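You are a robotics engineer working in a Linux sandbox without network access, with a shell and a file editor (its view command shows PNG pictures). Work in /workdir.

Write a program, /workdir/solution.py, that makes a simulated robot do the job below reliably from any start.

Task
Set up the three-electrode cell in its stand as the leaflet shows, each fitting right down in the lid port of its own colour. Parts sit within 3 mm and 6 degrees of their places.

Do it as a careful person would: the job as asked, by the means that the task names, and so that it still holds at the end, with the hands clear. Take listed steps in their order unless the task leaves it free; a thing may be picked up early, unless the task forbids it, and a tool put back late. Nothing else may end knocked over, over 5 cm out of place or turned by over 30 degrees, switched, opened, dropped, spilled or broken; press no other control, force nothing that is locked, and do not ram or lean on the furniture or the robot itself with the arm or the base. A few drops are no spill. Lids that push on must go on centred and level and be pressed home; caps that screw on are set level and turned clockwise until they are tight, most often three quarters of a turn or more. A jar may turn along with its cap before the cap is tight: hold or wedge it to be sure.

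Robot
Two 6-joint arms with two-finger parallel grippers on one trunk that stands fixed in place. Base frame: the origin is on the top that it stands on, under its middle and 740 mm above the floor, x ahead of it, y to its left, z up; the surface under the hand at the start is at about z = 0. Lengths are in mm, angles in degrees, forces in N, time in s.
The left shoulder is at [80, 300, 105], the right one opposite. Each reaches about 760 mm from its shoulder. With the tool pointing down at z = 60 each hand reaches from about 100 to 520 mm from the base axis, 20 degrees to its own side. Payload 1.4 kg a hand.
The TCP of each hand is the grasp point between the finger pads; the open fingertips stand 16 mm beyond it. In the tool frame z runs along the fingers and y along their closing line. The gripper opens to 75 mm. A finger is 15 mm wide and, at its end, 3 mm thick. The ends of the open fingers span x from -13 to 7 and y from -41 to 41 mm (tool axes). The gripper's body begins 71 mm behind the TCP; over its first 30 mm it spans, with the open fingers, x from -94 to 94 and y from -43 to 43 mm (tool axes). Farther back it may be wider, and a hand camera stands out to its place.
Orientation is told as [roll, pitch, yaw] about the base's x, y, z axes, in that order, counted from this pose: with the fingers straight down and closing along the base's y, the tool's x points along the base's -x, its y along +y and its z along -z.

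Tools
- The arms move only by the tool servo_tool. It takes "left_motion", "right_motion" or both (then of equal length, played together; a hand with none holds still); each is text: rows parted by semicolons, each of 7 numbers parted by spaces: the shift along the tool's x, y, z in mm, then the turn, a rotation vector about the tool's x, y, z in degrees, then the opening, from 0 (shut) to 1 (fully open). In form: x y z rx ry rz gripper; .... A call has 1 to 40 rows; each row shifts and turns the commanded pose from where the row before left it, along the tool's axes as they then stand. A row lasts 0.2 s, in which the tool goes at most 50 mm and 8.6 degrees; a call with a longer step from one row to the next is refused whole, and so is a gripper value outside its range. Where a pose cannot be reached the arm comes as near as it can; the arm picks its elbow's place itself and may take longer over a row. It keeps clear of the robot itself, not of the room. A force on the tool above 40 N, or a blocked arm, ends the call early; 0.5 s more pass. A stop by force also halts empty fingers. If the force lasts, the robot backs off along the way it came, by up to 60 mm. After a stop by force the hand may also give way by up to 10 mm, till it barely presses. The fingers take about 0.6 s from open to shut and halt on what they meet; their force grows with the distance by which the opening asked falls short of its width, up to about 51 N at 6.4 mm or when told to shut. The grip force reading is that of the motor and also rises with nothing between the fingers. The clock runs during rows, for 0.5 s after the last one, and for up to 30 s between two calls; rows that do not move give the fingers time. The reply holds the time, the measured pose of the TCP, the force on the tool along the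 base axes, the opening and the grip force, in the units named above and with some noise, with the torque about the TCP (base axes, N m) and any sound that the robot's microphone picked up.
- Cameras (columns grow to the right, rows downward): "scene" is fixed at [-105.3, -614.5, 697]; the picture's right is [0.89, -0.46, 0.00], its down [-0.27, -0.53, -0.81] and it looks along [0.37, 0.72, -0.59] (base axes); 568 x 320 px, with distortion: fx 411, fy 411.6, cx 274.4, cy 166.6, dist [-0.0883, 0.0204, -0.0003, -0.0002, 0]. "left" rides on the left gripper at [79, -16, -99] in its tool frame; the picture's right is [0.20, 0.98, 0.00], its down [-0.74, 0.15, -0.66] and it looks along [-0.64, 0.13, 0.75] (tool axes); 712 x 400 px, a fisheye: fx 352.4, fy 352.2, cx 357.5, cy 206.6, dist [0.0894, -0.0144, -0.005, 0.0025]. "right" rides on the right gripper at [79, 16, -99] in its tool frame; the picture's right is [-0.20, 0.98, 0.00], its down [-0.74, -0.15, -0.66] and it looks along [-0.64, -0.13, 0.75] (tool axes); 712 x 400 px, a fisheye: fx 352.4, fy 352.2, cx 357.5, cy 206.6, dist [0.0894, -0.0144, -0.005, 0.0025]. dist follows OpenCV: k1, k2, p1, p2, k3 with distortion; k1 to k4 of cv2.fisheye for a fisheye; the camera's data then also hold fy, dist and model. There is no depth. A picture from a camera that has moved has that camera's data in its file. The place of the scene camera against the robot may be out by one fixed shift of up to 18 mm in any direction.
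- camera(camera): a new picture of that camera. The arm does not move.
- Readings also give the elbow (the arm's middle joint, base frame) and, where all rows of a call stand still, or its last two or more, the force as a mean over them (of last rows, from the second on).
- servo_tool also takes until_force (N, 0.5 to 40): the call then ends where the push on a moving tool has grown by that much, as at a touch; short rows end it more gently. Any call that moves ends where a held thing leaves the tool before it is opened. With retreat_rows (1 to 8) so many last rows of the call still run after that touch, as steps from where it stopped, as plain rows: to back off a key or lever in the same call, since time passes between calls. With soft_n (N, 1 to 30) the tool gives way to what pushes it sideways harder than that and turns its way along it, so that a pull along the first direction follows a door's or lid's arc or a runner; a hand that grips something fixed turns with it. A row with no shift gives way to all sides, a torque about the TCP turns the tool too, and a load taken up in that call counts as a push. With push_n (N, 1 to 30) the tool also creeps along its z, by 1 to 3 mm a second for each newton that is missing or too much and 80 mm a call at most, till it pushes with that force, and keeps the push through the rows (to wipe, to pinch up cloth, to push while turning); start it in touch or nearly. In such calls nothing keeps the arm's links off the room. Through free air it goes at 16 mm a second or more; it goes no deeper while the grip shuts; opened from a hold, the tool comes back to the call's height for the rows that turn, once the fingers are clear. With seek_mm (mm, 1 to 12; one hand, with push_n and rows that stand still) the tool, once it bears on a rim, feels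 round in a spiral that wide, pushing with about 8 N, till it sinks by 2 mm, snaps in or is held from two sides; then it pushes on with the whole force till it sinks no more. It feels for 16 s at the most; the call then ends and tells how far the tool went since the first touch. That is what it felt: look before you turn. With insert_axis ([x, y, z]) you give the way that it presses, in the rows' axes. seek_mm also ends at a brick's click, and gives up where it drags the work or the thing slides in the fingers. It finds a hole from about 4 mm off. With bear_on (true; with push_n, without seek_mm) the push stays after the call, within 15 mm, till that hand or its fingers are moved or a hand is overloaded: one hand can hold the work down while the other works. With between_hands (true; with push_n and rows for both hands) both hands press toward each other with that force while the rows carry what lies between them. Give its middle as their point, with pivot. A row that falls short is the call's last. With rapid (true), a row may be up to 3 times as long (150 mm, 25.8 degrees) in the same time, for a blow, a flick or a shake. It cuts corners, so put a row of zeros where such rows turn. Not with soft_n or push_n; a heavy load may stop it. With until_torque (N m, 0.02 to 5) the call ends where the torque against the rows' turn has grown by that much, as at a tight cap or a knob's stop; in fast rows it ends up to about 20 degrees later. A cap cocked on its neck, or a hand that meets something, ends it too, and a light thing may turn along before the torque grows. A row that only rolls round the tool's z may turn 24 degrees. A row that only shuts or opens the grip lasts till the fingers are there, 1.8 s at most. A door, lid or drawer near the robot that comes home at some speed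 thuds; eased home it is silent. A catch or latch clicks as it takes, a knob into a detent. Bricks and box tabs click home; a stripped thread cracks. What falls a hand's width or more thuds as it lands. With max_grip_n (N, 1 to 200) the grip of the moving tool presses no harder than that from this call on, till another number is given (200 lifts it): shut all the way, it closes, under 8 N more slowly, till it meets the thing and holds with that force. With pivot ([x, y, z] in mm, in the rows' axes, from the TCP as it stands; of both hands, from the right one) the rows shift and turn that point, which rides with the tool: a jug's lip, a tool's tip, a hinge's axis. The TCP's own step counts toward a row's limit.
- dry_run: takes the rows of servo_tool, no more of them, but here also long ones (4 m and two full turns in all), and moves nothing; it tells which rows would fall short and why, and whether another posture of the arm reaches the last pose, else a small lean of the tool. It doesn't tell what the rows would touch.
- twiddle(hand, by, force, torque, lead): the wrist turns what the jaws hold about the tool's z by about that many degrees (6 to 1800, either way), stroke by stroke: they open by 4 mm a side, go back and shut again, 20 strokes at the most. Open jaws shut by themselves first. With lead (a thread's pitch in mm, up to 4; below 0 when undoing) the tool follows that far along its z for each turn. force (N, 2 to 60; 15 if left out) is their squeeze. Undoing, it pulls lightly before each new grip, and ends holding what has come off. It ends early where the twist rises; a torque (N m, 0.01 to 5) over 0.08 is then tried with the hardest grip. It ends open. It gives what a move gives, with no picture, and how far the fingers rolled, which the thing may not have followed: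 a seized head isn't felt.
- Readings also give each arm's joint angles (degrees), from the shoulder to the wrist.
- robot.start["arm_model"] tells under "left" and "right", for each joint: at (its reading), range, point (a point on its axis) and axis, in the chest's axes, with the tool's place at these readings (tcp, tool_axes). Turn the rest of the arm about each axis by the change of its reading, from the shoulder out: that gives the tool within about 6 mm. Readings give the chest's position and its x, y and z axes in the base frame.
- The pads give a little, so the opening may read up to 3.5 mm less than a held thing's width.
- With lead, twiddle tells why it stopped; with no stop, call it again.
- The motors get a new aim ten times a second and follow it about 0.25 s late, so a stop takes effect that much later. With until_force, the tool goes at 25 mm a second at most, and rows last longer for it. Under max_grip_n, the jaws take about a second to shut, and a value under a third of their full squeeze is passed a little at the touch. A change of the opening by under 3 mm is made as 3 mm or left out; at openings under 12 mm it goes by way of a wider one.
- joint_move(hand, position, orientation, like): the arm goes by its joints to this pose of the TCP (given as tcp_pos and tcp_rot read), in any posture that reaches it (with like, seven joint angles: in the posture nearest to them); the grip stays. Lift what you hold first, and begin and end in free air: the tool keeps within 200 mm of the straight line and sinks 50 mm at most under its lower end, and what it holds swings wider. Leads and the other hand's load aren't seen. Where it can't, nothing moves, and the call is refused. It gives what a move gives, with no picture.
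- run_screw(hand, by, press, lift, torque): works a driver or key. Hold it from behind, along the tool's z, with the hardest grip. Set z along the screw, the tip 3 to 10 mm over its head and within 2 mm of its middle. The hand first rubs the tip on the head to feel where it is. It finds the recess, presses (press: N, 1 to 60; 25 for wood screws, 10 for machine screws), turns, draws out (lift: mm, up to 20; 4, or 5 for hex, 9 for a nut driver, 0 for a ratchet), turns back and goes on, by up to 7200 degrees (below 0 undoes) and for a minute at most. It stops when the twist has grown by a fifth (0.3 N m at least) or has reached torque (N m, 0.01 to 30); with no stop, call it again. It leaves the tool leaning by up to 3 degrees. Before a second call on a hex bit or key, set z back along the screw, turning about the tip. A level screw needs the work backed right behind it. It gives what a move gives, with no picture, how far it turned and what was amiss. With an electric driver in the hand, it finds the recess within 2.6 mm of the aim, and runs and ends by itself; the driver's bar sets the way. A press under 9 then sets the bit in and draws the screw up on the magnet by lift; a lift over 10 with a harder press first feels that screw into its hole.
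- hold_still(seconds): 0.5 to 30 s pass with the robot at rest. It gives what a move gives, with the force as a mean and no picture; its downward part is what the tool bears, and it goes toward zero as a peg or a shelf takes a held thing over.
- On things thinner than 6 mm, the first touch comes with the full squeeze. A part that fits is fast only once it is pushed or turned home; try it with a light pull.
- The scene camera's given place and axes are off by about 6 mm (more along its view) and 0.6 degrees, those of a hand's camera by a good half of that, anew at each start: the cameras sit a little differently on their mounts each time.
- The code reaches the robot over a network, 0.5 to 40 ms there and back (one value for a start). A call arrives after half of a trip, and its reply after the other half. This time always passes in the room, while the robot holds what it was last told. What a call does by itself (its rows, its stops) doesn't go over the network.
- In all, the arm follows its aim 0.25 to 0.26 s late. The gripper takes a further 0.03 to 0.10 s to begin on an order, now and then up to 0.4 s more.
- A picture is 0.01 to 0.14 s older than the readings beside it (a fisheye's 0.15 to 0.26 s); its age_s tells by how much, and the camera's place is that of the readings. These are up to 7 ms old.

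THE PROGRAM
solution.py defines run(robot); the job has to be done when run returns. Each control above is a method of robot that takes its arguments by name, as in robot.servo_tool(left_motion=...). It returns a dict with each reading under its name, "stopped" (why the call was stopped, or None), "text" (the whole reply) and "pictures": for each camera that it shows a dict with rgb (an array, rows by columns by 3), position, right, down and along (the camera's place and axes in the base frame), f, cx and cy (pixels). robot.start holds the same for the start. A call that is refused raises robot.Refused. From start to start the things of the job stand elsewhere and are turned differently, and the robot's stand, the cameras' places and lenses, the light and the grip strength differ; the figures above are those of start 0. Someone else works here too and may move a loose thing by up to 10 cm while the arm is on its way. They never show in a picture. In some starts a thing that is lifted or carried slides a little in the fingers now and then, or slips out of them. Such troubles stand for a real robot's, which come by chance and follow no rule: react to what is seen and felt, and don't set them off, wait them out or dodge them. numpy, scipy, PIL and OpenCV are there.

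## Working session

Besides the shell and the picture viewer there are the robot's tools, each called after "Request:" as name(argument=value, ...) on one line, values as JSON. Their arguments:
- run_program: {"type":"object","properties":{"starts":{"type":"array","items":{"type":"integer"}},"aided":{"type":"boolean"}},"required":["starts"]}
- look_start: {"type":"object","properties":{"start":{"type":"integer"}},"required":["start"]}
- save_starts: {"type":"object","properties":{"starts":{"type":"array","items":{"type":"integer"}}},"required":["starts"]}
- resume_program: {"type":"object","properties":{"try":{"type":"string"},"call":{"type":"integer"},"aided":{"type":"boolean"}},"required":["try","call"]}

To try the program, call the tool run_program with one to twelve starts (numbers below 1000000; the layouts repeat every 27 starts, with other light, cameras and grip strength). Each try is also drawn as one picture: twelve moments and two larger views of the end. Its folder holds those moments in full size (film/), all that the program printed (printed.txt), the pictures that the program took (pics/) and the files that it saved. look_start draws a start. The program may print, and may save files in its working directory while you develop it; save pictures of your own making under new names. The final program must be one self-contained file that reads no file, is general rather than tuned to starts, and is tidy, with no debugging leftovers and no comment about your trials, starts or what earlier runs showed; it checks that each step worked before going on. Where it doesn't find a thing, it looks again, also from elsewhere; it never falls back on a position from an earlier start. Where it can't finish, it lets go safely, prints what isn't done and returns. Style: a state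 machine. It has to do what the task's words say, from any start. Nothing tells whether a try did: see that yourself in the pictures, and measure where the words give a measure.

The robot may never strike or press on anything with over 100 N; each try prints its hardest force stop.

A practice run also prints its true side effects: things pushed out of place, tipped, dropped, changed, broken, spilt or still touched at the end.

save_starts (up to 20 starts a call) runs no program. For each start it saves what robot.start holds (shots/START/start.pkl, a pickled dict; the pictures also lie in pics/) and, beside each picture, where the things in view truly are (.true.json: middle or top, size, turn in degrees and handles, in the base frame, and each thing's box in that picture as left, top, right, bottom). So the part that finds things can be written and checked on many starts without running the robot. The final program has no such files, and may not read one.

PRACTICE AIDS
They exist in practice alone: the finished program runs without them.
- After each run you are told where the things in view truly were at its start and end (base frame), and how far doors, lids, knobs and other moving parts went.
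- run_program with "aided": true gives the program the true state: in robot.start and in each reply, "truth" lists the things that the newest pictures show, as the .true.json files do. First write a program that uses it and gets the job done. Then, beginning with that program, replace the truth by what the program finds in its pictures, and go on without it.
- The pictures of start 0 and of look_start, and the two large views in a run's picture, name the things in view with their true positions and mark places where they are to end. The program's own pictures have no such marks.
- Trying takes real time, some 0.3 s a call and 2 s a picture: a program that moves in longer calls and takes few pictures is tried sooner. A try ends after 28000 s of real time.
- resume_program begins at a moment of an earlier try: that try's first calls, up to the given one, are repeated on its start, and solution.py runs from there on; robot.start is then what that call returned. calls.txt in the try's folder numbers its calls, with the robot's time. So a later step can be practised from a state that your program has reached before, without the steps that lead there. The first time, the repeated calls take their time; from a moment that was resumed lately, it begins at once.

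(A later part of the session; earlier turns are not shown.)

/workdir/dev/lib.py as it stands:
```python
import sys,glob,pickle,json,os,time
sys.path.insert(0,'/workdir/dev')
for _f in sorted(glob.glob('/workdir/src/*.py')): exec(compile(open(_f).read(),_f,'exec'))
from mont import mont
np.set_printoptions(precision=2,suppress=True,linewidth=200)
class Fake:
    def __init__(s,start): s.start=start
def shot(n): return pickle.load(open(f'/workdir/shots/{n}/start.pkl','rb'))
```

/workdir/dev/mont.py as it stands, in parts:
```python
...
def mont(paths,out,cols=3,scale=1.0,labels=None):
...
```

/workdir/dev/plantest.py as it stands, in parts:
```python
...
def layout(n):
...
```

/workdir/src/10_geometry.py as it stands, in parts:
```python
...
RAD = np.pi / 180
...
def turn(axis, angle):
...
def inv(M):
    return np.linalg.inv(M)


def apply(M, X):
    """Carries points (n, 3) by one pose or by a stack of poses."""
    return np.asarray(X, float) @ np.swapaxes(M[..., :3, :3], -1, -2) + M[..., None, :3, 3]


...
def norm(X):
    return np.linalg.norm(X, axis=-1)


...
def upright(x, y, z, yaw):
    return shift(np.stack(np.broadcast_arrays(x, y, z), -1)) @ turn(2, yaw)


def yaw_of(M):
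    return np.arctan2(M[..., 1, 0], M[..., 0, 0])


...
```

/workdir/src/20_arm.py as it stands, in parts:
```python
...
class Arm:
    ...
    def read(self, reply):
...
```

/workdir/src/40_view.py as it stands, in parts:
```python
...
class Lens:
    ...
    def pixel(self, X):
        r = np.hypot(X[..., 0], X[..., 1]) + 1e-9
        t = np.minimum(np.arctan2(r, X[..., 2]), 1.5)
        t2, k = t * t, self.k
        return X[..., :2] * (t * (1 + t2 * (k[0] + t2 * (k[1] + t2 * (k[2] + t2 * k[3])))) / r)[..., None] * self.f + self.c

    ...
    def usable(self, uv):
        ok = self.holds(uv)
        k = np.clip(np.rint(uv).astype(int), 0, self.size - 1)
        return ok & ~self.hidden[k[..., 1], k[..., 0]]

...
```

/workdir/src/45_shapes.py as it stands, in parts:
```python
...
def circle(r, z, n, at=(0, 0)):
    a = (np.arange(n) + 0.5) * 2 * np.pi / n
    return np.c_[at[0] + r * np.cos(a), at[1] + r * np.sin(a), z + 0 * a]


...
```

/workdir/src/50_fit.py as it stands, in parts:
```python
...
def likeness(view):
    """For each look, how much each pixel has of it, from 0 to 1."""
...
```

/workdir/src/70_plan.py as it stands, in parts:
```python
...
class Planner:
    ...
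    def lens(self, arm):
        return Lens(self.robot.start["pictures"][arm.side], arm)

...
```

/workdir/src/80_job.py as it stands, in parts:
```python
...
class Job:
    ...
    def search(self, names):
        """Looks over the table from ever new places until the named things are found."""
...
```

```bash
cd /workdir/dev && for f in t13.py t10.py t11.py off.py ed.py build.py plantest.py summ.py; do echo "=== $f"; cat $f; done; ls -la /tmp/leaf*.pkl
```

```text
=== t13.py
from off import *
V=pickle.load(open('/tmp/leaf1.pkl','rb'))+pickle.load(open('/tmp/leaf2.pkl','rb'))
class O: pass
def view(x):
    v=O(); v.rgb=x[3].astype(np.float32); v.lens=Lens.__new__(Lens); vars(v.lens).update(x[4]); v.maps=None; return v
if __name__=='__main__':
    ims=[];labs=[]
    for x in V:
        if (x[0][4:],x[1]) in (('start2',12),('start2',18),('start1001',8),('start1010',10),('start103',8),('start103',32)):
            v=view(x); im=x[3][:,:,::-1].copy()
            for look,pts in SHAPES['leaflet'].spots:
                for p in v.lens.pixel(apply(inv(x[5])@x[6],pts)): cv2.circle(im,tuple(p.astype(int)),2,{LIGHT:(0,0,255),DARK:(0,255,255),BARE:(0,255,0)}[look],-1)
            ims.append(im[::-1,::-1].copy()); labs.append('%s %d'%x[:2])
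    mont(ims,'/tmp/m.png',2,1,labs)
=== t10.py
# replay only the pictures of a run through a fresh Eyes until the first grasp; report leaflet
from off import *
import sys,re
def go(run):
    r=Offline(run,0); j=Job(r); a={x.side:x for x in j.arms}; out=[]
    notes=open('/workdir/runs/%s/notes.txt'%run).read(); end=int(re.search(r'(\d+) -- lift',notes).group(1))
    for k,(n,kw,rep) in enumerate(r.log[:end]):
        if n=='camera':
            r.k=k; seen=j.eyes.look(a[kw['camera']]); t=j.things['leaflet']
            if t.local is not None and seen.get('leaflet'):
                L=j.model.pose(t); out.append('%d%s %s %.0f'%(k+1,kw['camera'][0],apply(L,[(0,96,0)])[0,:2].round(),yaw_of(L)/RAD))
        else:
            for x in j.arms: x.read(rep)
    t=j.things['leaflet']
    if t.local is not None: L=j.model.pose(t); out.append('end %s %.0f'%(apply(L,[(0,96,0)])[0,:2].round(),yaw_of(L)/RAD))
    from plantest import layout
    T=layout(int(run.split('start')[1])%27)['leaflet']
    print(run,T['centre'][:2],T['yaw'],' | '.join(out),[n for n in FOUND if j.things[n].lost])
for a in sys.argv[1:]:
    for f in sorted(glob.glob('/workdir/runs/%s*'%a)): go(os.path.basename(f))
=== t11.py
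from off import *
import sys,re
from plantest import layout
def go(run):
    r=Offline(run,0); j=Job(r); a={x.side:x for x in j.arms}; out=[]
    notes=open('/workdir/runs/%s/notes.txt'%run).read(); end=int(re.search(r'(\d+) -- enter',notes).group(1))
    T=layout(int(run.split('start')[1])%27)['leaflet']; TT=tpose(T)@shift([0,-96,0]); lift=int(re.search(r'(\d+) -- lift',notes).group(1))
    for k,(n,kw,rep) in enumerate(r.log[:lift]):
        if n=='camera':
            r.k=k; arm=a[kw['camera']]; seen=j.eyes.look(arm)
            if not j.eyes.oriented(arm): continue
            v=View(rep['pictures'][arm.side],arm); sh=SHAPES['leaflet']
            for s,W in candidates(v,j.model.eye(arm),sh.spots,sh.yaws,*BENCH,8)[:2]:
                if s>0.6: d=inv(TT)@W; out.append('%d%s %.2f (%.0f %.0f %.0f)'%(k+1,arm.side[0],s,d[0,3],d[1,3],yaw_of(d)/RAD))
        else:
            for x in j.arms: x.read(rep)
    print(run,' | '.join(out))
for a in sys.argv[1:]:
    for f in sorted(glob.glob('/workdir/runs/%s*'%a)): go(os.path.basename(f))
=== off.py
from replay import *
exec(open('/workdir/dev/x_log.py').read())
class Done(BaseException): pass
class Offline:
    class Refused(Exception): pass
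    def __init__(s, name, call, stop=10**9):
        s.start,(base,s.log),s.snaps=pickle.load(open((glob.glob('/workdir/runs/%s/log.pkl'%name) or glob.glob('/workdir/runs/%s*/log.pkl'%name))[0],'rb')); s.k=call-base; s.base=base; s.stop=stop
    def __getattr__(s,name):
        def call(**kw):
            if s.k+s.base>=s.stop or s.k>=len(s.log): raise Done
            n,k,r=s.log[s.k]; s.k+=1
            if n!=name: print('mismatch',s.k+s.base,n,name); raise Done
            return r
        return call
def job_at(name,call,stop=None):
    """job as it was after call `stop` (just before the next call), replayed from the last snapshot at or before `call`"""
    r=Offline(name,0); c,state,data=[s for s in r.snaps if s[0]<=call][-1]
    r.k=c-r.base; r.stop=call if stop is None else stop
    tap=Tap(r); tap.base=c; tap.job,state=thaw(data,tap); globals()['note']=lambda *w: stop and print(r.k+r.base,*w)
    try: tap.job.run(getattr(tap.job,state))
    except Done: pass
    return tap.job,r
def show(name,calls,names=None,s=3,size=(500,400),out='/tmp/m.png',cols=3):
    """fits of the pictures taken at these calls"""
    ims=[];labs=[]
    for c in calls:
        j,r=job_at(name,c-1); r.stop=c; side=r.log[r.k][1]['camera']; arm=[a for a in j.arms if a.side==side][0]
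        fits=[]; old=Eyes.fit
        def fit(self,view,thing,M,spread):
            f=old(self,view,thing,M,spread); fits.append((view,thing,f)); return f
        Eyes.fit=fit; seen=j.eyes.look(arm); Eyes.fit=old
        v=View(r.log[r.k-1][2]['pictures'][side],arm); im=draw(v,np.eye(4),np.zeros((0,10)),s=s)
        print(c,side[0],' | '.join('%s %.2f n%d sh%.2f su%.0f'%(t.name[:3],f.support,f.count,f.share,f.surprise) for _,t,f in fits if f.count>5))
        for n,f in {t.name:f for _,t,f in fits}.items():
            if hasattr(f,'good'): draw(v,f.M,f.E,f.good,s,im)
        t=j.things[names or j.name]; M=inv(j.model.eye(arm))@j.model.pose(t)
        ims.append(crop(v,im,M,[0,0,0 if t.name in PORTS else 15],*size,s)); labs.append(str(c)+side[0])
    mont(ims,out,cols,1,labs); return j
=== ed.py
def sub(f,a,b):
    import glob
    f=glob.glob('/workdir/src/%s*'%f)[0] if f[0].isdigit() else '/workdir/'+f
    s=open(f).read(); assert s.count(a)==1,(f,a,s.count(a)); open(f,'w').write(s.replace(a,b))
def between(f,a,b,new):
    import glob
    f=glob.glob('/workdir/src/%s*'%f)[0] if f[0].isdigit() else '/workdir/'+f
    s=open(f).read(); assert s.count(a)==1,(f,a,s.count(a)); i=s.index(a); j=s.index(b,i+1) if b else len(s); open(f,'w').write(s[:i]+new+s[j:])
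=== build.py
import sys,glob,re
def source(dev):
    s=''.join(open(f).read() for f in sorted(glob.glob('/workdir/src/*.py')))
    if dev: return s+open('/workdir/dev/x_log.py').read()
    s=''.join(l for l in s.splitlines(True) if '#DEV' not in l)
    return re.sub(r'\n{4,}','\n\n\n',s)
if __name__=='__main__':
    a=sys.argv[1:]
    s=source(a[:1]!=['final'])
    if len(a)>1: s=s.replace('RESUME = None','RESUME = %r'%((a[0],int(a[1]),*a[2:]),))
    open('/workdir/solution.py','w').write(s)
=== plantest.py
from replay import *
NAMES['leaflet']='leaflet'
def layout(n):
    T={}
    for k in (n,n+27):
      for c in ('scene','left','right'):
        f=f'/workdir/shots/{k}/pics/000_{c}.true.json'
        if os.path.exists(f):
            for t in json.load(open(f))['things']: T[NAMES.get(t['name'])]=t
    T.setdefault('leaflet',{7:dict(centre=[558,-369],yaw=-84),11:dict(centre=[613,-222],yaw=-98)}.get(n,dict(centre=[620,-300],yaw=-90)))
    return T
if __name__=='__main__':
  for n in map(int,sys.argv[1:]):
    T=layout(n)
    if not all(k in T for k in ('stand','cell','lid','rack')): print(n,'incomplete'); continue
    j=Job(Fake(shot(n if n!=14 else 41))); m=j.model; j.eyes.label=1
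    for k in FOUND:
        if k in T: m.put(j.things[k],None,tpose(T[k])@shift([0,-96*(k=='leaflet'),0]),IN_HOLE)
    line=''; t0=time.time()
    for name in PARTS:
        th=j.things[name]; j.plan.open_up(m.pose(th)[:3,3],j.seat(name)[:3,3])
        try:
            arm,hold,height,rise=j.plan.grip(name,j.seat(name)); G=m.pose(th)@inv(hold); a=j.plan.rate(arm,name,G[None],hold,th.parent,PARTS[name].openings[0])[0][0]; q=arm.solve(G)
            m.put(th,arm,hold,IN_HOLE); tw,r2=j.plan.setting(arm,name,j.seat(name),j.goal(name)[0]); G=j.seat(name)@tw@inv(hold); b=j.plan.rate(arm,name,G[None],hold,j.things[PARTS[name].parent],PARTS[name].openings[1])[0][0]
            line+=' %s:%s%.0f%s %.0f/%.0f'%(name[:3],arm.side[0],180-lean_of(hold)/RAD,'^'*int(height!=PARTS[name].grips[0][0]),a,b)
        except Trouble as e: line+=' %s:FAIL'%name
        p=j.things[PARTS[name].parent]; m.put(th,p,inv(m.pose(p))@j.seat(name),IN_HOLE)
    print(n,line,'%.0fs'%(time.time()-t0))
=== summ.py
from off import *
import sys,re
NOM=dict(cell=(0,0,50),lid=(0,0,85),black=(0,-17.5,94),yellow=(0,17.5,83),red=(-17.5,0,90),blue=(17.5,0,97),green=(0,0,104))
def go(run):
    r=Offline(run,0); T={}; first={}
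    notes=[l.split() for l in open('/workdir/runs/%s/notes.txt'%run)]
    states=[(int(l[0]),l[2],l[3]) for l in notes if len(l)>3 and l[1]=='--']
    out=[]; ref=None
    for t in r.start.get('truth') or []: T[TRUE.get(t['name'])]=t
    for k,(n,kw,rep) in enumerate(r.log):
        c=k+1+r.base; st=[s for s in states if s[0]<c][-1]
        for t in rep.get('truth') or []:
            nm=TRUE.get(t['name']); o=T.get(nm); T[nm]=t
            if nm and o and norm(np.subtract(o['centre'],t['centre']))>4 and not (nm==st[2] and st[1] in ('lift','carry','align','enter','lower','recover')): out.append('MOVED %d %s %s %s->%s'%(c,st[1:],nm,o['centre'],t['centre']))
            if nm==st[2] and st[1] in ('lift','carry','align','enter') and n=='servo_tool':
                side='left' if 'left_motion' in kw else 'right'
                M=shift(rep[side+'_tcp_pos']); M[:3,:3]=Rotation.from_euler('xyz',rep[side+'_tcp_rot'],degrees=True).as_matrix()
                p=apply(inv(M),[t['centre']])[0]
                if st[1]=='lift': ref=(side,p)
                elif ref and ref[0]==side:
                    if norm(p-ref[1])>3.5: out.append('SLID? %d %s %s tilt %s'%(c,st[1:],(p-ref[1]).round(1),t['tilt']))
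                    ref=(side,p)
    print(run,*out,sep='\n   ')
    if 'stand' in T:
        S=tpose(T['stand']); print('   ',' '.join('%s %.1f'%(n[:3],norm(apply(inv(S),[T[n]['centre']])[0]-NOM[n])) for n in NOM if n in T),'yaw',T['lid']['yaw']-T['stand']['yaw'])
for a in sys.argv[1:]:
    for f in sorted(glob.glob('/workdir/runs/%s*'%a)): go(os.path.basename(f))
-rw-r--r-- 1 agent agent 54706604 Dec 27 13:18 /tmp/leaf1.pkl
-rw-r--r-- 1 agent agent 71802231 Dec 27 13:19 /tmp/leaf2.pkl
```

View /workdir/start0/pics/000_scene.png

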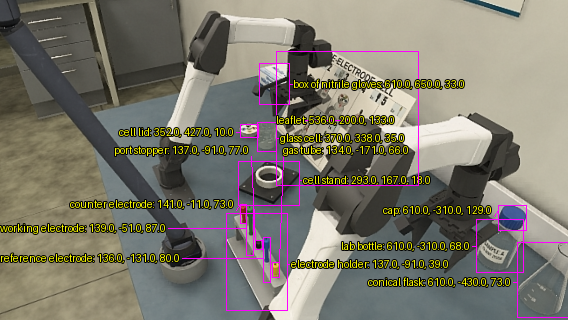

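```bash
cd /workdir/dev && cat > t14.py <<'E'
from plantest import *
for n in range(27):
    T=layout(n)
    print(n,' '.join('%s(%d,%d,%d)'%(k[:4],*T[k]['centre'][:2],T[k]['yaw']) for k in ('leaflet','stand','cell','lid','rack') if k in T))
E
python3 t14.py; cat x_log.py; cat replay.py | head -60
```

```text
0 leaf(536,200,-90) stan(293,167,-149) cell(370,338,109) lid(352,427,163) rack(137,-91,-93)
1 leaf(614,62,-149) stan(353,225,118) cell(501,261,-131) lid(511,386,138) rack(217,51,-152)
2 leaf(560,115,-96) stan(230,159,130) cell(234,329,-68) lid(366,405,-14) rack(143,-88,-71)
3 leaf(563,140,-131) stan(285,345,163) cell(410,265,-128) lid(456,440,-57) rack(159,166,-142)
4 leaf(620,-300,-90) stan(331,-220,-84) cell(291,-36,-31) lid(175,-35,12) rack(247,-461,-72)
5 leaf(573,-243,-79) stan(263,-325,22) cell(367,-134,5) lid(241,-48,8) rack(244,-572,-111)
6 leaf(533,-415,-99) stan(303,-306,170) cell(159,-112,-131) lid(333,-32,141) rack(242,-563,-128)
7 leaf(558,-369,-84) stan(248,-237,152) cell(204,-101,-117) lid(490,-58,36) rack(263,-487,-122)
8 leaf(587,-379,-93) stan(253,-212,144) cell(413,-270,-48) lid(170,-62,-178) rack(181,-468,-91)
9 leaf(601,108,-110) stan(236,209,-27) cell(171,343,77) lid(195,533,35) rack(186,-30,-59)
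10 leaf(572,-410,-71) stan(298,-299,19) cell(177,-153,-120) lid(266,-27,-1) rack(245,-514,-69)
11 leaf(613,-222,-98) stan(371,-222,97) cell(224,-214,-133) lid(197,-14,-136) rack(263,-505,-100)
12 leaf(620,-300,-90) stan(284,-316,19) cell(280,-172,152) lid(178,-59,-80) rack(292,-552,-73)
13 leaf(580,96,-108) stan(134,118,85) cell(261,232,68) lid(353,397,-122) rack(257,-119,-111)
14 leaf(620,-300,-90) stan(211,-216,-109) cell(276,-64,59) lid(152,-31,-108) rack(234,-515,-68)
15 leaf(518,206,-83) stan(201,155,81) cell(296,309,119) lid(273,414,169) rack(174,-115,-77)
16 leaf(541,-189,-89) stan(250,-317,-114) cell(339,-178,-12) lid(355,-17,-53) rack(209,-545,-104)
17 leaf(467,-371,-92) stan(225,-234,-57) cell(202,-50,-111) lid(313,-67,-12) rack(291,-459,-90)
18 leaf(569,-203,-72) stan(234,-291,174) cell(341,-166,-8) lid(229,-108,123) rack(251,-538,-111)
19 leaf(620,-300,-90) stan(281,-223,19) cell(277,-79,-11) lid(419,-3,-120) rack(299,-462,-64)
20 leaf(565,210,-94) stan(256,186,-44) cell(346,370,-42) lid(201,390,143) rack(276,-178,-54)
21 leaf(569,-224,-91) stan(318,-294,117) cell(385,-94,-13) lid(133,-101,72) rack(247,-561,-109)
22 leaf(564,20,-137) stan(313,234,-145) cell(554,248,-27) lid(499,337,105) rack(339,81,-130)
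23 leaf(516,-312,-90) stan(250,-259,-103) cell(356,-127,70) lid(290,-25,177) rack(146,-490,-86)
24 leaf(535,-224,-91) stan(282,-346,-1) cell(301,-160,-149) lid(207,-38,-40) rack(247,-574,-117)
25 leaf(540,-270,-78) stan(259,-272,-8) cell(315,-137,-44) lid(53,-116,-51) rack(199,-487,-122)
26 leaf(648,110,-120) stan(333,274,-62) cell(483,372,-45) lid(433,492,56) rack(183,79,-132)


import pickle, time, traceback, io, builtins
RESUME = None
np.set_printoptions(suppress=True)
TRUE = {'cell stand':'stand','cell lid':'lid','glass cell':'cell','electrode holder':'rack','port stopper':'black','gas tube':'yellow','counter electrode':'red','reference electrode':'blue','working electrode':'green'}
class Tap:
    def __init__(s, robot):
        s.robot, s.start, s.log, s.truth, s.base, s.spent, s.Refused = robot, robot.start, [], {}, 0, {}, robot.Refused
    def __getattr__(s, name):
        def call(**kw):
            t = time.time(); r = getattr(s.robot, name)(**kw); s.spent[name] = s.spent.get(name, 0) + time.time() - t; s.log.append((name, kw, r)); n = s.base + len(s.log)
            if r.get('stopped'): print('   STOP', n, r['stopped'])
            for w in ('left the', 'slip', 'thud', 'click', 'crack', 'sound', 'hear', 'out of reach'):
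                if w in r.get('text', ''): print('   TEXT', n, [l for l in r['text'].split('\n') if w in l]); break
            for t in r.get('truth') or []:
                o = s.truth.get(t['name']); s.truth[t['name']] = t
                if o and t['name'] in TRUE and TRUE[t['name']] != s.job.name and norm(np.subtract(o['centre'], t['centre'])) > 1.8: print('   TRUTH moved', n, t['name'], o['centre'], t['centre'], t['tilt'])
                if name != 'camera' and TRUE.get(t['name'], 0) == s.job.name: note('      truth', t['centre'], t['yaw'], t['tilt'])
            return r
        return call
def freeze(job, state):
    class P(pickle.Pickler):
        def persistent_id(s, o):
            if isinstance(o, Tap): return 'tap'
            if isinstance(o, type) and globals().get(o.__name__) is o: return 'cls:' + o.__name__
            if isinstance(o, Shape): return 'shape:' + [k for k, v in SHAPES.items() if v is o][0]
    f = io.BytesIO(); P(f).dump((job, state, RNG.bit_generator.state)); return f.getvalue()
def thaw(data, tap):
    class U(pickle.Unpickler):
        def persistent_load(s, k): return tap if k == 'tap' else globals()[k[4:]] if k[:4] == 'cls:' else SHAPES[k[6:]]
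    job, state, RNG.bit_generator.state = U(io.BytesIO(data)).load()
    for arm in job.arms: arm.error = job.model.x[arm.slot]
    return job, state
def run(robot, resume=None):
    tap = Tap(robot); t0 = time.time(); log = []; snaps = []; resume = resume or RESUME
    def note(*w):
        log.append(' '.join(map(str, (tap.base + len(tap.log),) + w)))
        if w[0] == '--': snaps.append((tap.base + len(tap.log), w[1], freeze(tap.job, w[1])))
    globals()['note'] = note; globals()['print'] = lambda *w: (note(*w), builtins.print(*w))[0]
    look = Eyes.look
    def spy(self, arm):
        seen = look(self, arm); note('   look', arm.side[0], ' '.join(n[:3] + '-+'[int(v)] for n, v in seen.items())); return seen
    Eyes.look = spy
    try:
        if resume:
            tap.start, _, old = pickle.load(open('/workdir/runs/%s/log.pkl' % resume[0], 'rb'))
            tap.base, _, data = [s for s in old if s[0] == resume[1]][0]
            tap.job, state = thaw(data, tap); tap.job.run(getattr(tap.job, resume[2] if len(resume) > 2 else state))
        else:
            tap.job = Job(tap); tap.job.run(tap.job.survey)
    except Exception:
        print(traceback.format_exc()[-900:])
    Eyes.look = look
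    print('todo', tap.job.todo, 'calls', len(tap.log), 'pics', sum(c[0] == 'camera' for c in tap.log), 'real %.0f cpu %.0f' % (time.time() - t0, time.process_time()), {k[:3]: round(v) for k, v in tap.spent.items()})
    if type(robot).__name__ != 'Offline':
        open('notes.txt', 'w').write('\n'.join(log) + '\n'); pickle.dump((tap.start, (tap.base, tap.log), snaps), open('log.pkl', 'wb'))
    else: robot.notes = log
    return tap.job
from lib import *
NAMES={'cell stand':'stand','cell lid':'lid','glass cell':'cell','electrode holder':'rack','port stopper':'black','gas tube':'yellow','counter electrode':'red','reference electrode':'blue','working electrode':'green'}
def tpose(t): return upright(t['centre'][0],t['centre'][1],0,t['yaw']*RAD)
sig=lambda *s:np.diag((np.array(s)*UNITS)**2)
def draw(v,M,E,good=None,s=2,im=None):
    if im is None: im=cv2.resize(v.rgb.clip(0,255).astype(np.uint8)[:,:,::-1],None,fx=s,fy=s,interpolation=cv2.INTER_CUBIC)
    for k,p in enumerate(v.lens.pixel(apply(M,E[:,:3]))): cv2.circle(im,tuple(((p*s+(s-1)/2)*16).astype(int)),14,(0,255,0) if good is not None and good[k] else (255,0,255),-1,cv2.LINE_AA,4)
    return im
def crop(v,im,M,c,w,h,s):
    return cv2.getRectSubPix(im,(w,h),tuple((v.lens.pixel(apply(M,[c]))[0]*s).astype(float)))[::-1,::-1].copy()
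def replay(run,stop=999,verbose=False,skip=lambda k,e:False):
    start,log,T1=pickle.load(open(f'/workdir/runs/{run}/log.pkl','rb'))
    A={s:Arm(Fake(start),s) for s in ('left','right')}; m=Model(list(A.values())); obs=[]
    T={NAMES[t['name']]:t for t in start['truth'] if t['name'] in NAMES}; T={**{NAMES[n]:t for n,t in T1.items() if n in NAMES},**T}
    for n in ('stand','lid','cell','rack'): m.put(m.things[n],None,tpose(T[n]),sig(.5,.5,.1,.03,.03,.5))
    for n in SLOTS: m.put(m.things[n],m.things['rack'],shift([SLOTS[n],0,78]),sig(.4,.4,.2,.5,.5,.1))
    for s,a in A.items():
        v=View(start['pictures'][s],a,True); pr=lambda x:inv(a.lens_seat(x[...,a.slot])); F=Fit(v,fingers_shape(a.width),*m.expect(pr)); m.update(pr,F.M,F.information,F.pull)
    for k,e in enumerate(log[:stop]):
        a=A[e['side']]; a.read(e['reply'])
        if skip(k,e): continue
        m.age(); v=View(e['pic'],a); line=''
        for n,t in m.things.items():
            if n in ('rack','leaflet'): continue
            pr=lambda x:inv(m.eye(a,x))@m.pose(t,x); M,S=m.expect(pr)
            if not v.usable(v.lens.pixel(M[:3,3]+M[:3,2]*20)) and n!='rack': continue
            C=m.eye(a)
            def sight(X,C=C,t=t):
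                h=np.zeros(len(X),bool)
                for o in m.things.values():
                    if o is not t and not o.lost: B=inv(m.pose(o))@C; h|=o.shape.hides(apply(B,X),B[:3,3],0 if t.parent is o else 0.5)
                return ~h
            F=Fit(v,t.shape,M,S+sig(.3,.3,.3,.1,.1,.1),sight)
            if F.count<20: continue
            line+=' %s %.2f/%d/%.0f'%(n,F.support,F.count,F.surprise)
            if F.support>NEED.get(n,2) and F.surprise<40: m.update(pr,F.M,F.information,F.pull)
            obs.append(dict(k=k,n=n,v=v,M=m.expect(pr)[0],S=m.expect(pr)[1],F=F,sight=sight,tag=e['tag']))
        v.slopes={}
        if verbose: print(k,e['side'][0],line)
    return m,A,obs
NEED=dict(stand=0.55,lid=0.45,rack=0.45)
if __name__=='__main__':
    m,A,obs=replay(sys.argv[1],int(sys.argv[2]),True,lambda k,e:e['reply'][e['side']+'_joint angles'][1]<-62)
    for a in A.values(): print(a.error/ERROR_UNITS)
```

```bash
cd /workdir/dev && cat t12.py; cat > t15.py <<'E'
from t13 import *
from collections import defaultdict
G=defaultdict(list)
for x in V: G[x[0]].append(x)
for r,xs in G.items():
    notes=open('/workdir/runs/%s/notes.txt'%r).read(); import re
    end=int(re.search(r'(\d+) -- choose',notes).group(1))
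    print(r,end,[(x[1],x[2][0]) for x in xs])
E
python3 t15.py
```

```text
from off import *
import sys,re
from plantest import layout
V=[]
def go(run):
    r=Offline(run,0); j=Job(r); a={x.side:x for x in j.arms}
    notes=open('/workdir/runs/%s/notes.txt'%run).read(); n=int(run.split('start')[1])%27
    T=layout(n)['leaflet'] if n!=4 else dict(centre=[605,-127],yaw=-95); TT=tpose(T)@shift([0,-96,0]); lift=int(re.search(r'(\d+) -- lift',notes).group(1))
    for k,(n,kw,rep) in enumerate(r.log[:lift]):
        if n=='camera':
            r.k=k; arm=a[kw['camera']]; seen=j.eyes.look(arm)
            if j.eyes.oriented(arm):
                v=View(rep['pictures'][arm.side],arm); V.append((run,k+1,arm.side,v.rgb.clip(0,255).astype(np.uint8),vars(v.lens),j.model.eye(arm),TT))
        else:
            for x in j.arms: x.read(rep)
for a in sys.argv[2:]:
    for f in sorted(glob.glob('/workdir/runs/%s*'%a)): go(os.path.basename(f))
pickle.dump(V,open('/tmp/leaf%s.pkl'%sys.argv[1],'wb'))
016_start16 10 [(4, 'l'), (6, 'r'), (8, 'l'), (10, 'r'), (12, 'r'), (14, 'r')]
016_start18 10 [(4, 'l'), (6, 'r'), (8, 'l'), (10, 'r'), (12, 'r'), (14, 'r')]
016_start2 18 [(6, 'r'), (10, 'r'), (12, 'l'), (14, 'l'), (18, 'r'), (20, 'l'), (22, 'l')]
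016_start20 12 [(4, 'l'), (6, 'r'), (8, 'l'), (10, 'r'), (12, 'l'), (14, 'l'), (16, 'l')]
018_start1001 8 [(4, 'l'), (6, 'r'), (8, 'l'), (10, 'l'), (12, 'l')]
018_start1006 21 [(4, 'l'), (6, 'r'), (8, 'l'), (10, 'r'), (12, 'r'), (14, 'r'), (16, 'l'), (19, 'r'), (21, 'r'), (23, 'r'), (25, 'r')]
018_start1010 10 [(4, 'l'), (6, 'r'), (8, 'l'), (10, 'r'), (12, 'r'), (14, 'r')]
017_start103 32 [(4, 'l'), (6, 'r'), (8, 'l'), (10, 'r'), (12, 'r'), (14, 'l'), (16, 'l'), (18, 'l'), (20, 'r'), (22, 'l'), (24, 'r'), (26, 'l'), (28, 'l'), (30, 'r'), (32, 'r'), (34, 'l')]
017_start105 10 [(4, 'l'), (6, 'r'), (8, 'l'), (10, 'r'), (12, 'r'), (14, 'r')]
017_start108 8 [(4, 'l'), (6, 'r'), (8, 'l'), (10, 'l'), (12, 'l')]
017_start112 10 [(4, 'l'), (6, 'r'), (8, 'l'), (10, 'r'), (12, 'r'), (14, 'r')]
017_start117 8 [(6, 'r'), (8, 'l'), (10, 'l'), (12, 'l'), (14, 'l')]
017_start125 10 [(4, 'l'), (6, 'r'), (8, 'l'), (10, 'r'), (12, 'r'), (14, 'r')]
018_start1012 8 [(4, 'l'), (6, 'r'), (8, 'l'), (10, 'l'), (12, 'l')]
018_start1019 14 [(4, 'l'), (6, 'r'), (8, 'l'), (10, 'r'), (12, 'r'), (14, 'l'), (16, 'l'), (18, 'l')]
018_start1023 10 [(4, 'l'), (6, 'r'), (8, 'l'), (10, 'r'), (12, 'r'), (14, 'r')]
```

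```bash
cd /workdir/dev && cat > t16.py <<'E'
from t13 import *
from collections import defaultdict
import sys
G=defaultdict(list)
for x in V: G[x[0]].append(x)
def cand(sights, spots, yaws, low, high, step, unseen):
    rim = int(max(norm(np.array(points)[:, :2]).max() for _, points in spots) / step) + 2
    size = ((np.array(high) - low) / step).astype(int) + 1
    grid = low + step * np.mgrid[-rim:size[0] + rim, -rim:size[1] + rim].transpose(1, 2, 0)
    planes = {}
    for look, z in {(look, p[2]) for look, points in spots for p in points}:
        S=np.full(grid.shape[:2],unseen*1e-3,np.float32); W=1e-3
        for view,eye in sights:
            X=apply(inv(eye), np.dstack([grid, np.full(grid.shape[:2], z)]))
            uv = view.lens.pixel(X).astype(np.float32)
            w=(view.lens.usable(uv)*(400/norm(X))**2).astype(np.float32)
            S=S+w*cv2.remap(view.maps[look], uv, None, cv2.INTER_LINEAR); W=W+w
        planes[look,z]=S/W
    best, best_yaw = np.zeros(size, np.float32), np.zeros(size)
    for yaw in yaws:
        score = 1
        for look, points in spots:
            cells = np.rint(apply(turn(2, yaw * RAD), points)[:, :2] / step).astype(int) + rim
            hits = sum(planes[look, p[2]][i:i + size[0], j:j + size[1]] for p, (i, j) in zip(points, cells))
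            score = score * (hits / len(points) + 0.03)
        best_yaw[score > best] = yaw * RAD
        best = np.maximum(best, score)
    peaks = np.argwhere((best == cv2.dilate(best, np.ones((21, 21)))) & (best > 0.25 ** len(spots)))
    peaks = sorted(map(tuple, peaks), key=lambda k: -best[k])[:5]
    return [(best[k] ** (1 / len(spots)), upright(*(low + step * np.array(k)), 0, best_yaw[k])) for k in peaks]
spots=[(LIGHT, [(x, 6, 10) for x in np.linspace(-160, 160, 9)]),
       (LIGHT, [(x, 0.55 * z, z) for x in (-200, -70, 70, 200) for z in (10,60, 120, 180)]),
       (DARK, [(x, 0.55 * z, z) for x in (140, 193) for z in (35, 55, 75)]),
       (BARE, [(x, -14, 0) for x in np.linspace(-200, 200, 11)]),
       (BARE, [(x, y, 0) for x in (-226, 226) for y in (-5, 5)])]
if __name__=='__main__':
  for r,xs in G.items():
    vs=[(view(x),x[5]) for x in xs[:7]]
    for v,_ in vs: v.maps=likeness(v)
    out=[]
    for n in (2,3,4,6):
        if n>len(vs): break
        t0=time.time(); c=cand(vs[:n],spots,np.arange(-170,-10,3),np.array([250,-680]),[750,680],8,float(sys.argv[1]))
        s,W=c[0]; d=inv(xs[0][6])@W
        out.append('%.2f/%.2f (%4.0f %3.0f %3.0f)'%(s,c[1][0] if len(c)>1 else 0,d[0,3],d[1,3],yaw_of(d)/RAD))
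    print('%-14s'%r,' | '.join(out),'%.1fs'%(time.time()-t0))
E
python3 t16.py 0.5
```

```text
016_start16    0.89/0.70 (  -6  13  -0) | 0.91/0.68 (  -7   5   3) | 0.92/0.68 (   1   5   3) | 0.93/0.58 (   1   5  -0) 0.2s
016_start18    0.91/0.71 (  11   9   1) | 0.91/0.71 (  11   9   1) | 0.91/0.73 (   1   4   1) | 0.94/0.75 (   8   2   1) 0.2s
016_start2     0.94/0.73 ( -18  -8   1) | 0.91/0.64 ( -10  -8   4) | 0.94/0.63 ( -10  -8   1) | 0.92/0.62 ( -11   0   1) 0.2s
016_start20    0.85/0.64 ( -40  10  -1) | 0.98/0.66 (   0   5   2) | 0.95/0.66 (   0   5   2) | 0.95/0.61 (  -8   4   2) 0.2s
018_start1001  0.85/0.66 ( -10  -8   1) | 0.91/0.64 (  -3   1   4) | 0.91/0.64 (  -3   1   4) 0.1s
018_start1006  0.74/0.73 ( 104 -56   1) | 0.74/0.73 ( 104 -56   1) | 0.85/0.69 (   5   3   1) | 0.85/0.69 (   5   3   1) 0.2s
018_start1010  0.86/0.75 (  -0  -4   3) | 0.87/0.75 (  -0  -4   3) | 0.88/0.63 (   8  -3   3) | 0.89/0.63 (   7   5   3) 0.2s
017_start103   0.71/0.68 (-118  37 -12) | 0.66/0.65 ( -55  11  -3) | 0.66/0.66 ( 609 288   3) | 0.66/0.65 ( -55  11  -3) 0.2s
017_start105   0.91/0.70 (   2  -5   2) | 0.93/0.70 (   2   3  -1) | 0.93/0.68 (   2   3   2) | 0.95/0.67 (   2   3   2) 0.2s
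017_start108   0.80/0.69 ( -16   2  -5) | 0.89/0.68 (   8  10  -2) | 0.89/0.68 (   8  10  -2) 0.2s
017_start112   0.81/0.68 (   2  -3   3) | 0.89/0.64 (  -7   4   0) | 0.91/0.64 (   1   5   0) | 0.93/0.64 (   1   5   0) 0.2s
017_start117   0.85/0.76 ( -17  14   3) | 0.85/0.66 (  18  10   6) | 0.85/0.66 (  18  10   6) 0.2s
017_start125   0.76/0.72 (-356 347   3) | 0.82/0.70 (-356 347   3) | 0.75/0.73 (-356 347   3) | 0.74/0.73 (   8   7  -0) 0.2s
018_start1012  0.81/0.65 (  13   5  -2) | 0.89/0.65 (  20   8   4) | 0.93/0.65 (   5   3   4) 0.1s
018_start1019  0.82/0.68 (  -8   4  -1) | 0.96/0.67 (   0   5   2) | 0.93/0.67 (  -8   4   2) | 0.93/0.66 (  -8   4   2) 0.2s
018_start1023  0.90/0.66 (   2  -5   2) | 0.93/0.62 (   2   3  -1) | 0.95/0.64 (   2   3   2) | 0.98/0.60 (   2  -5   2) 0.2s
```

```bash
cd /workdir/dev && cat > t17.py <<'E'
from t16 import *
ims=[];labs=[]
for x in V:
    if (x[0][4:],x[1]) in (('start125',4),('start125',6),('start125',8),('start125',10),('start103',4),('start103',6),('start103',10),('start103',12)):
        v=view(x); im=x[3][:,:,::-1].copy()
        for look,pts in spots:
            for p in v.lens.pixel(apply(inv(x[5])@x[6],pts)): cv2.circle(im,tuple(p.astype(int)),2,{LIGHT:(0,0,255),DARK:(0,255,255),BARE:(0,255,0)}[look],-1)
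        ims.append(im[::-1,::-1].copy()); labs.append('%s %d'%x[:2])
mont(ims,'/tmp/m.png',2,1,labs)
E
python3 t17.py
```

```text
(no output)
```

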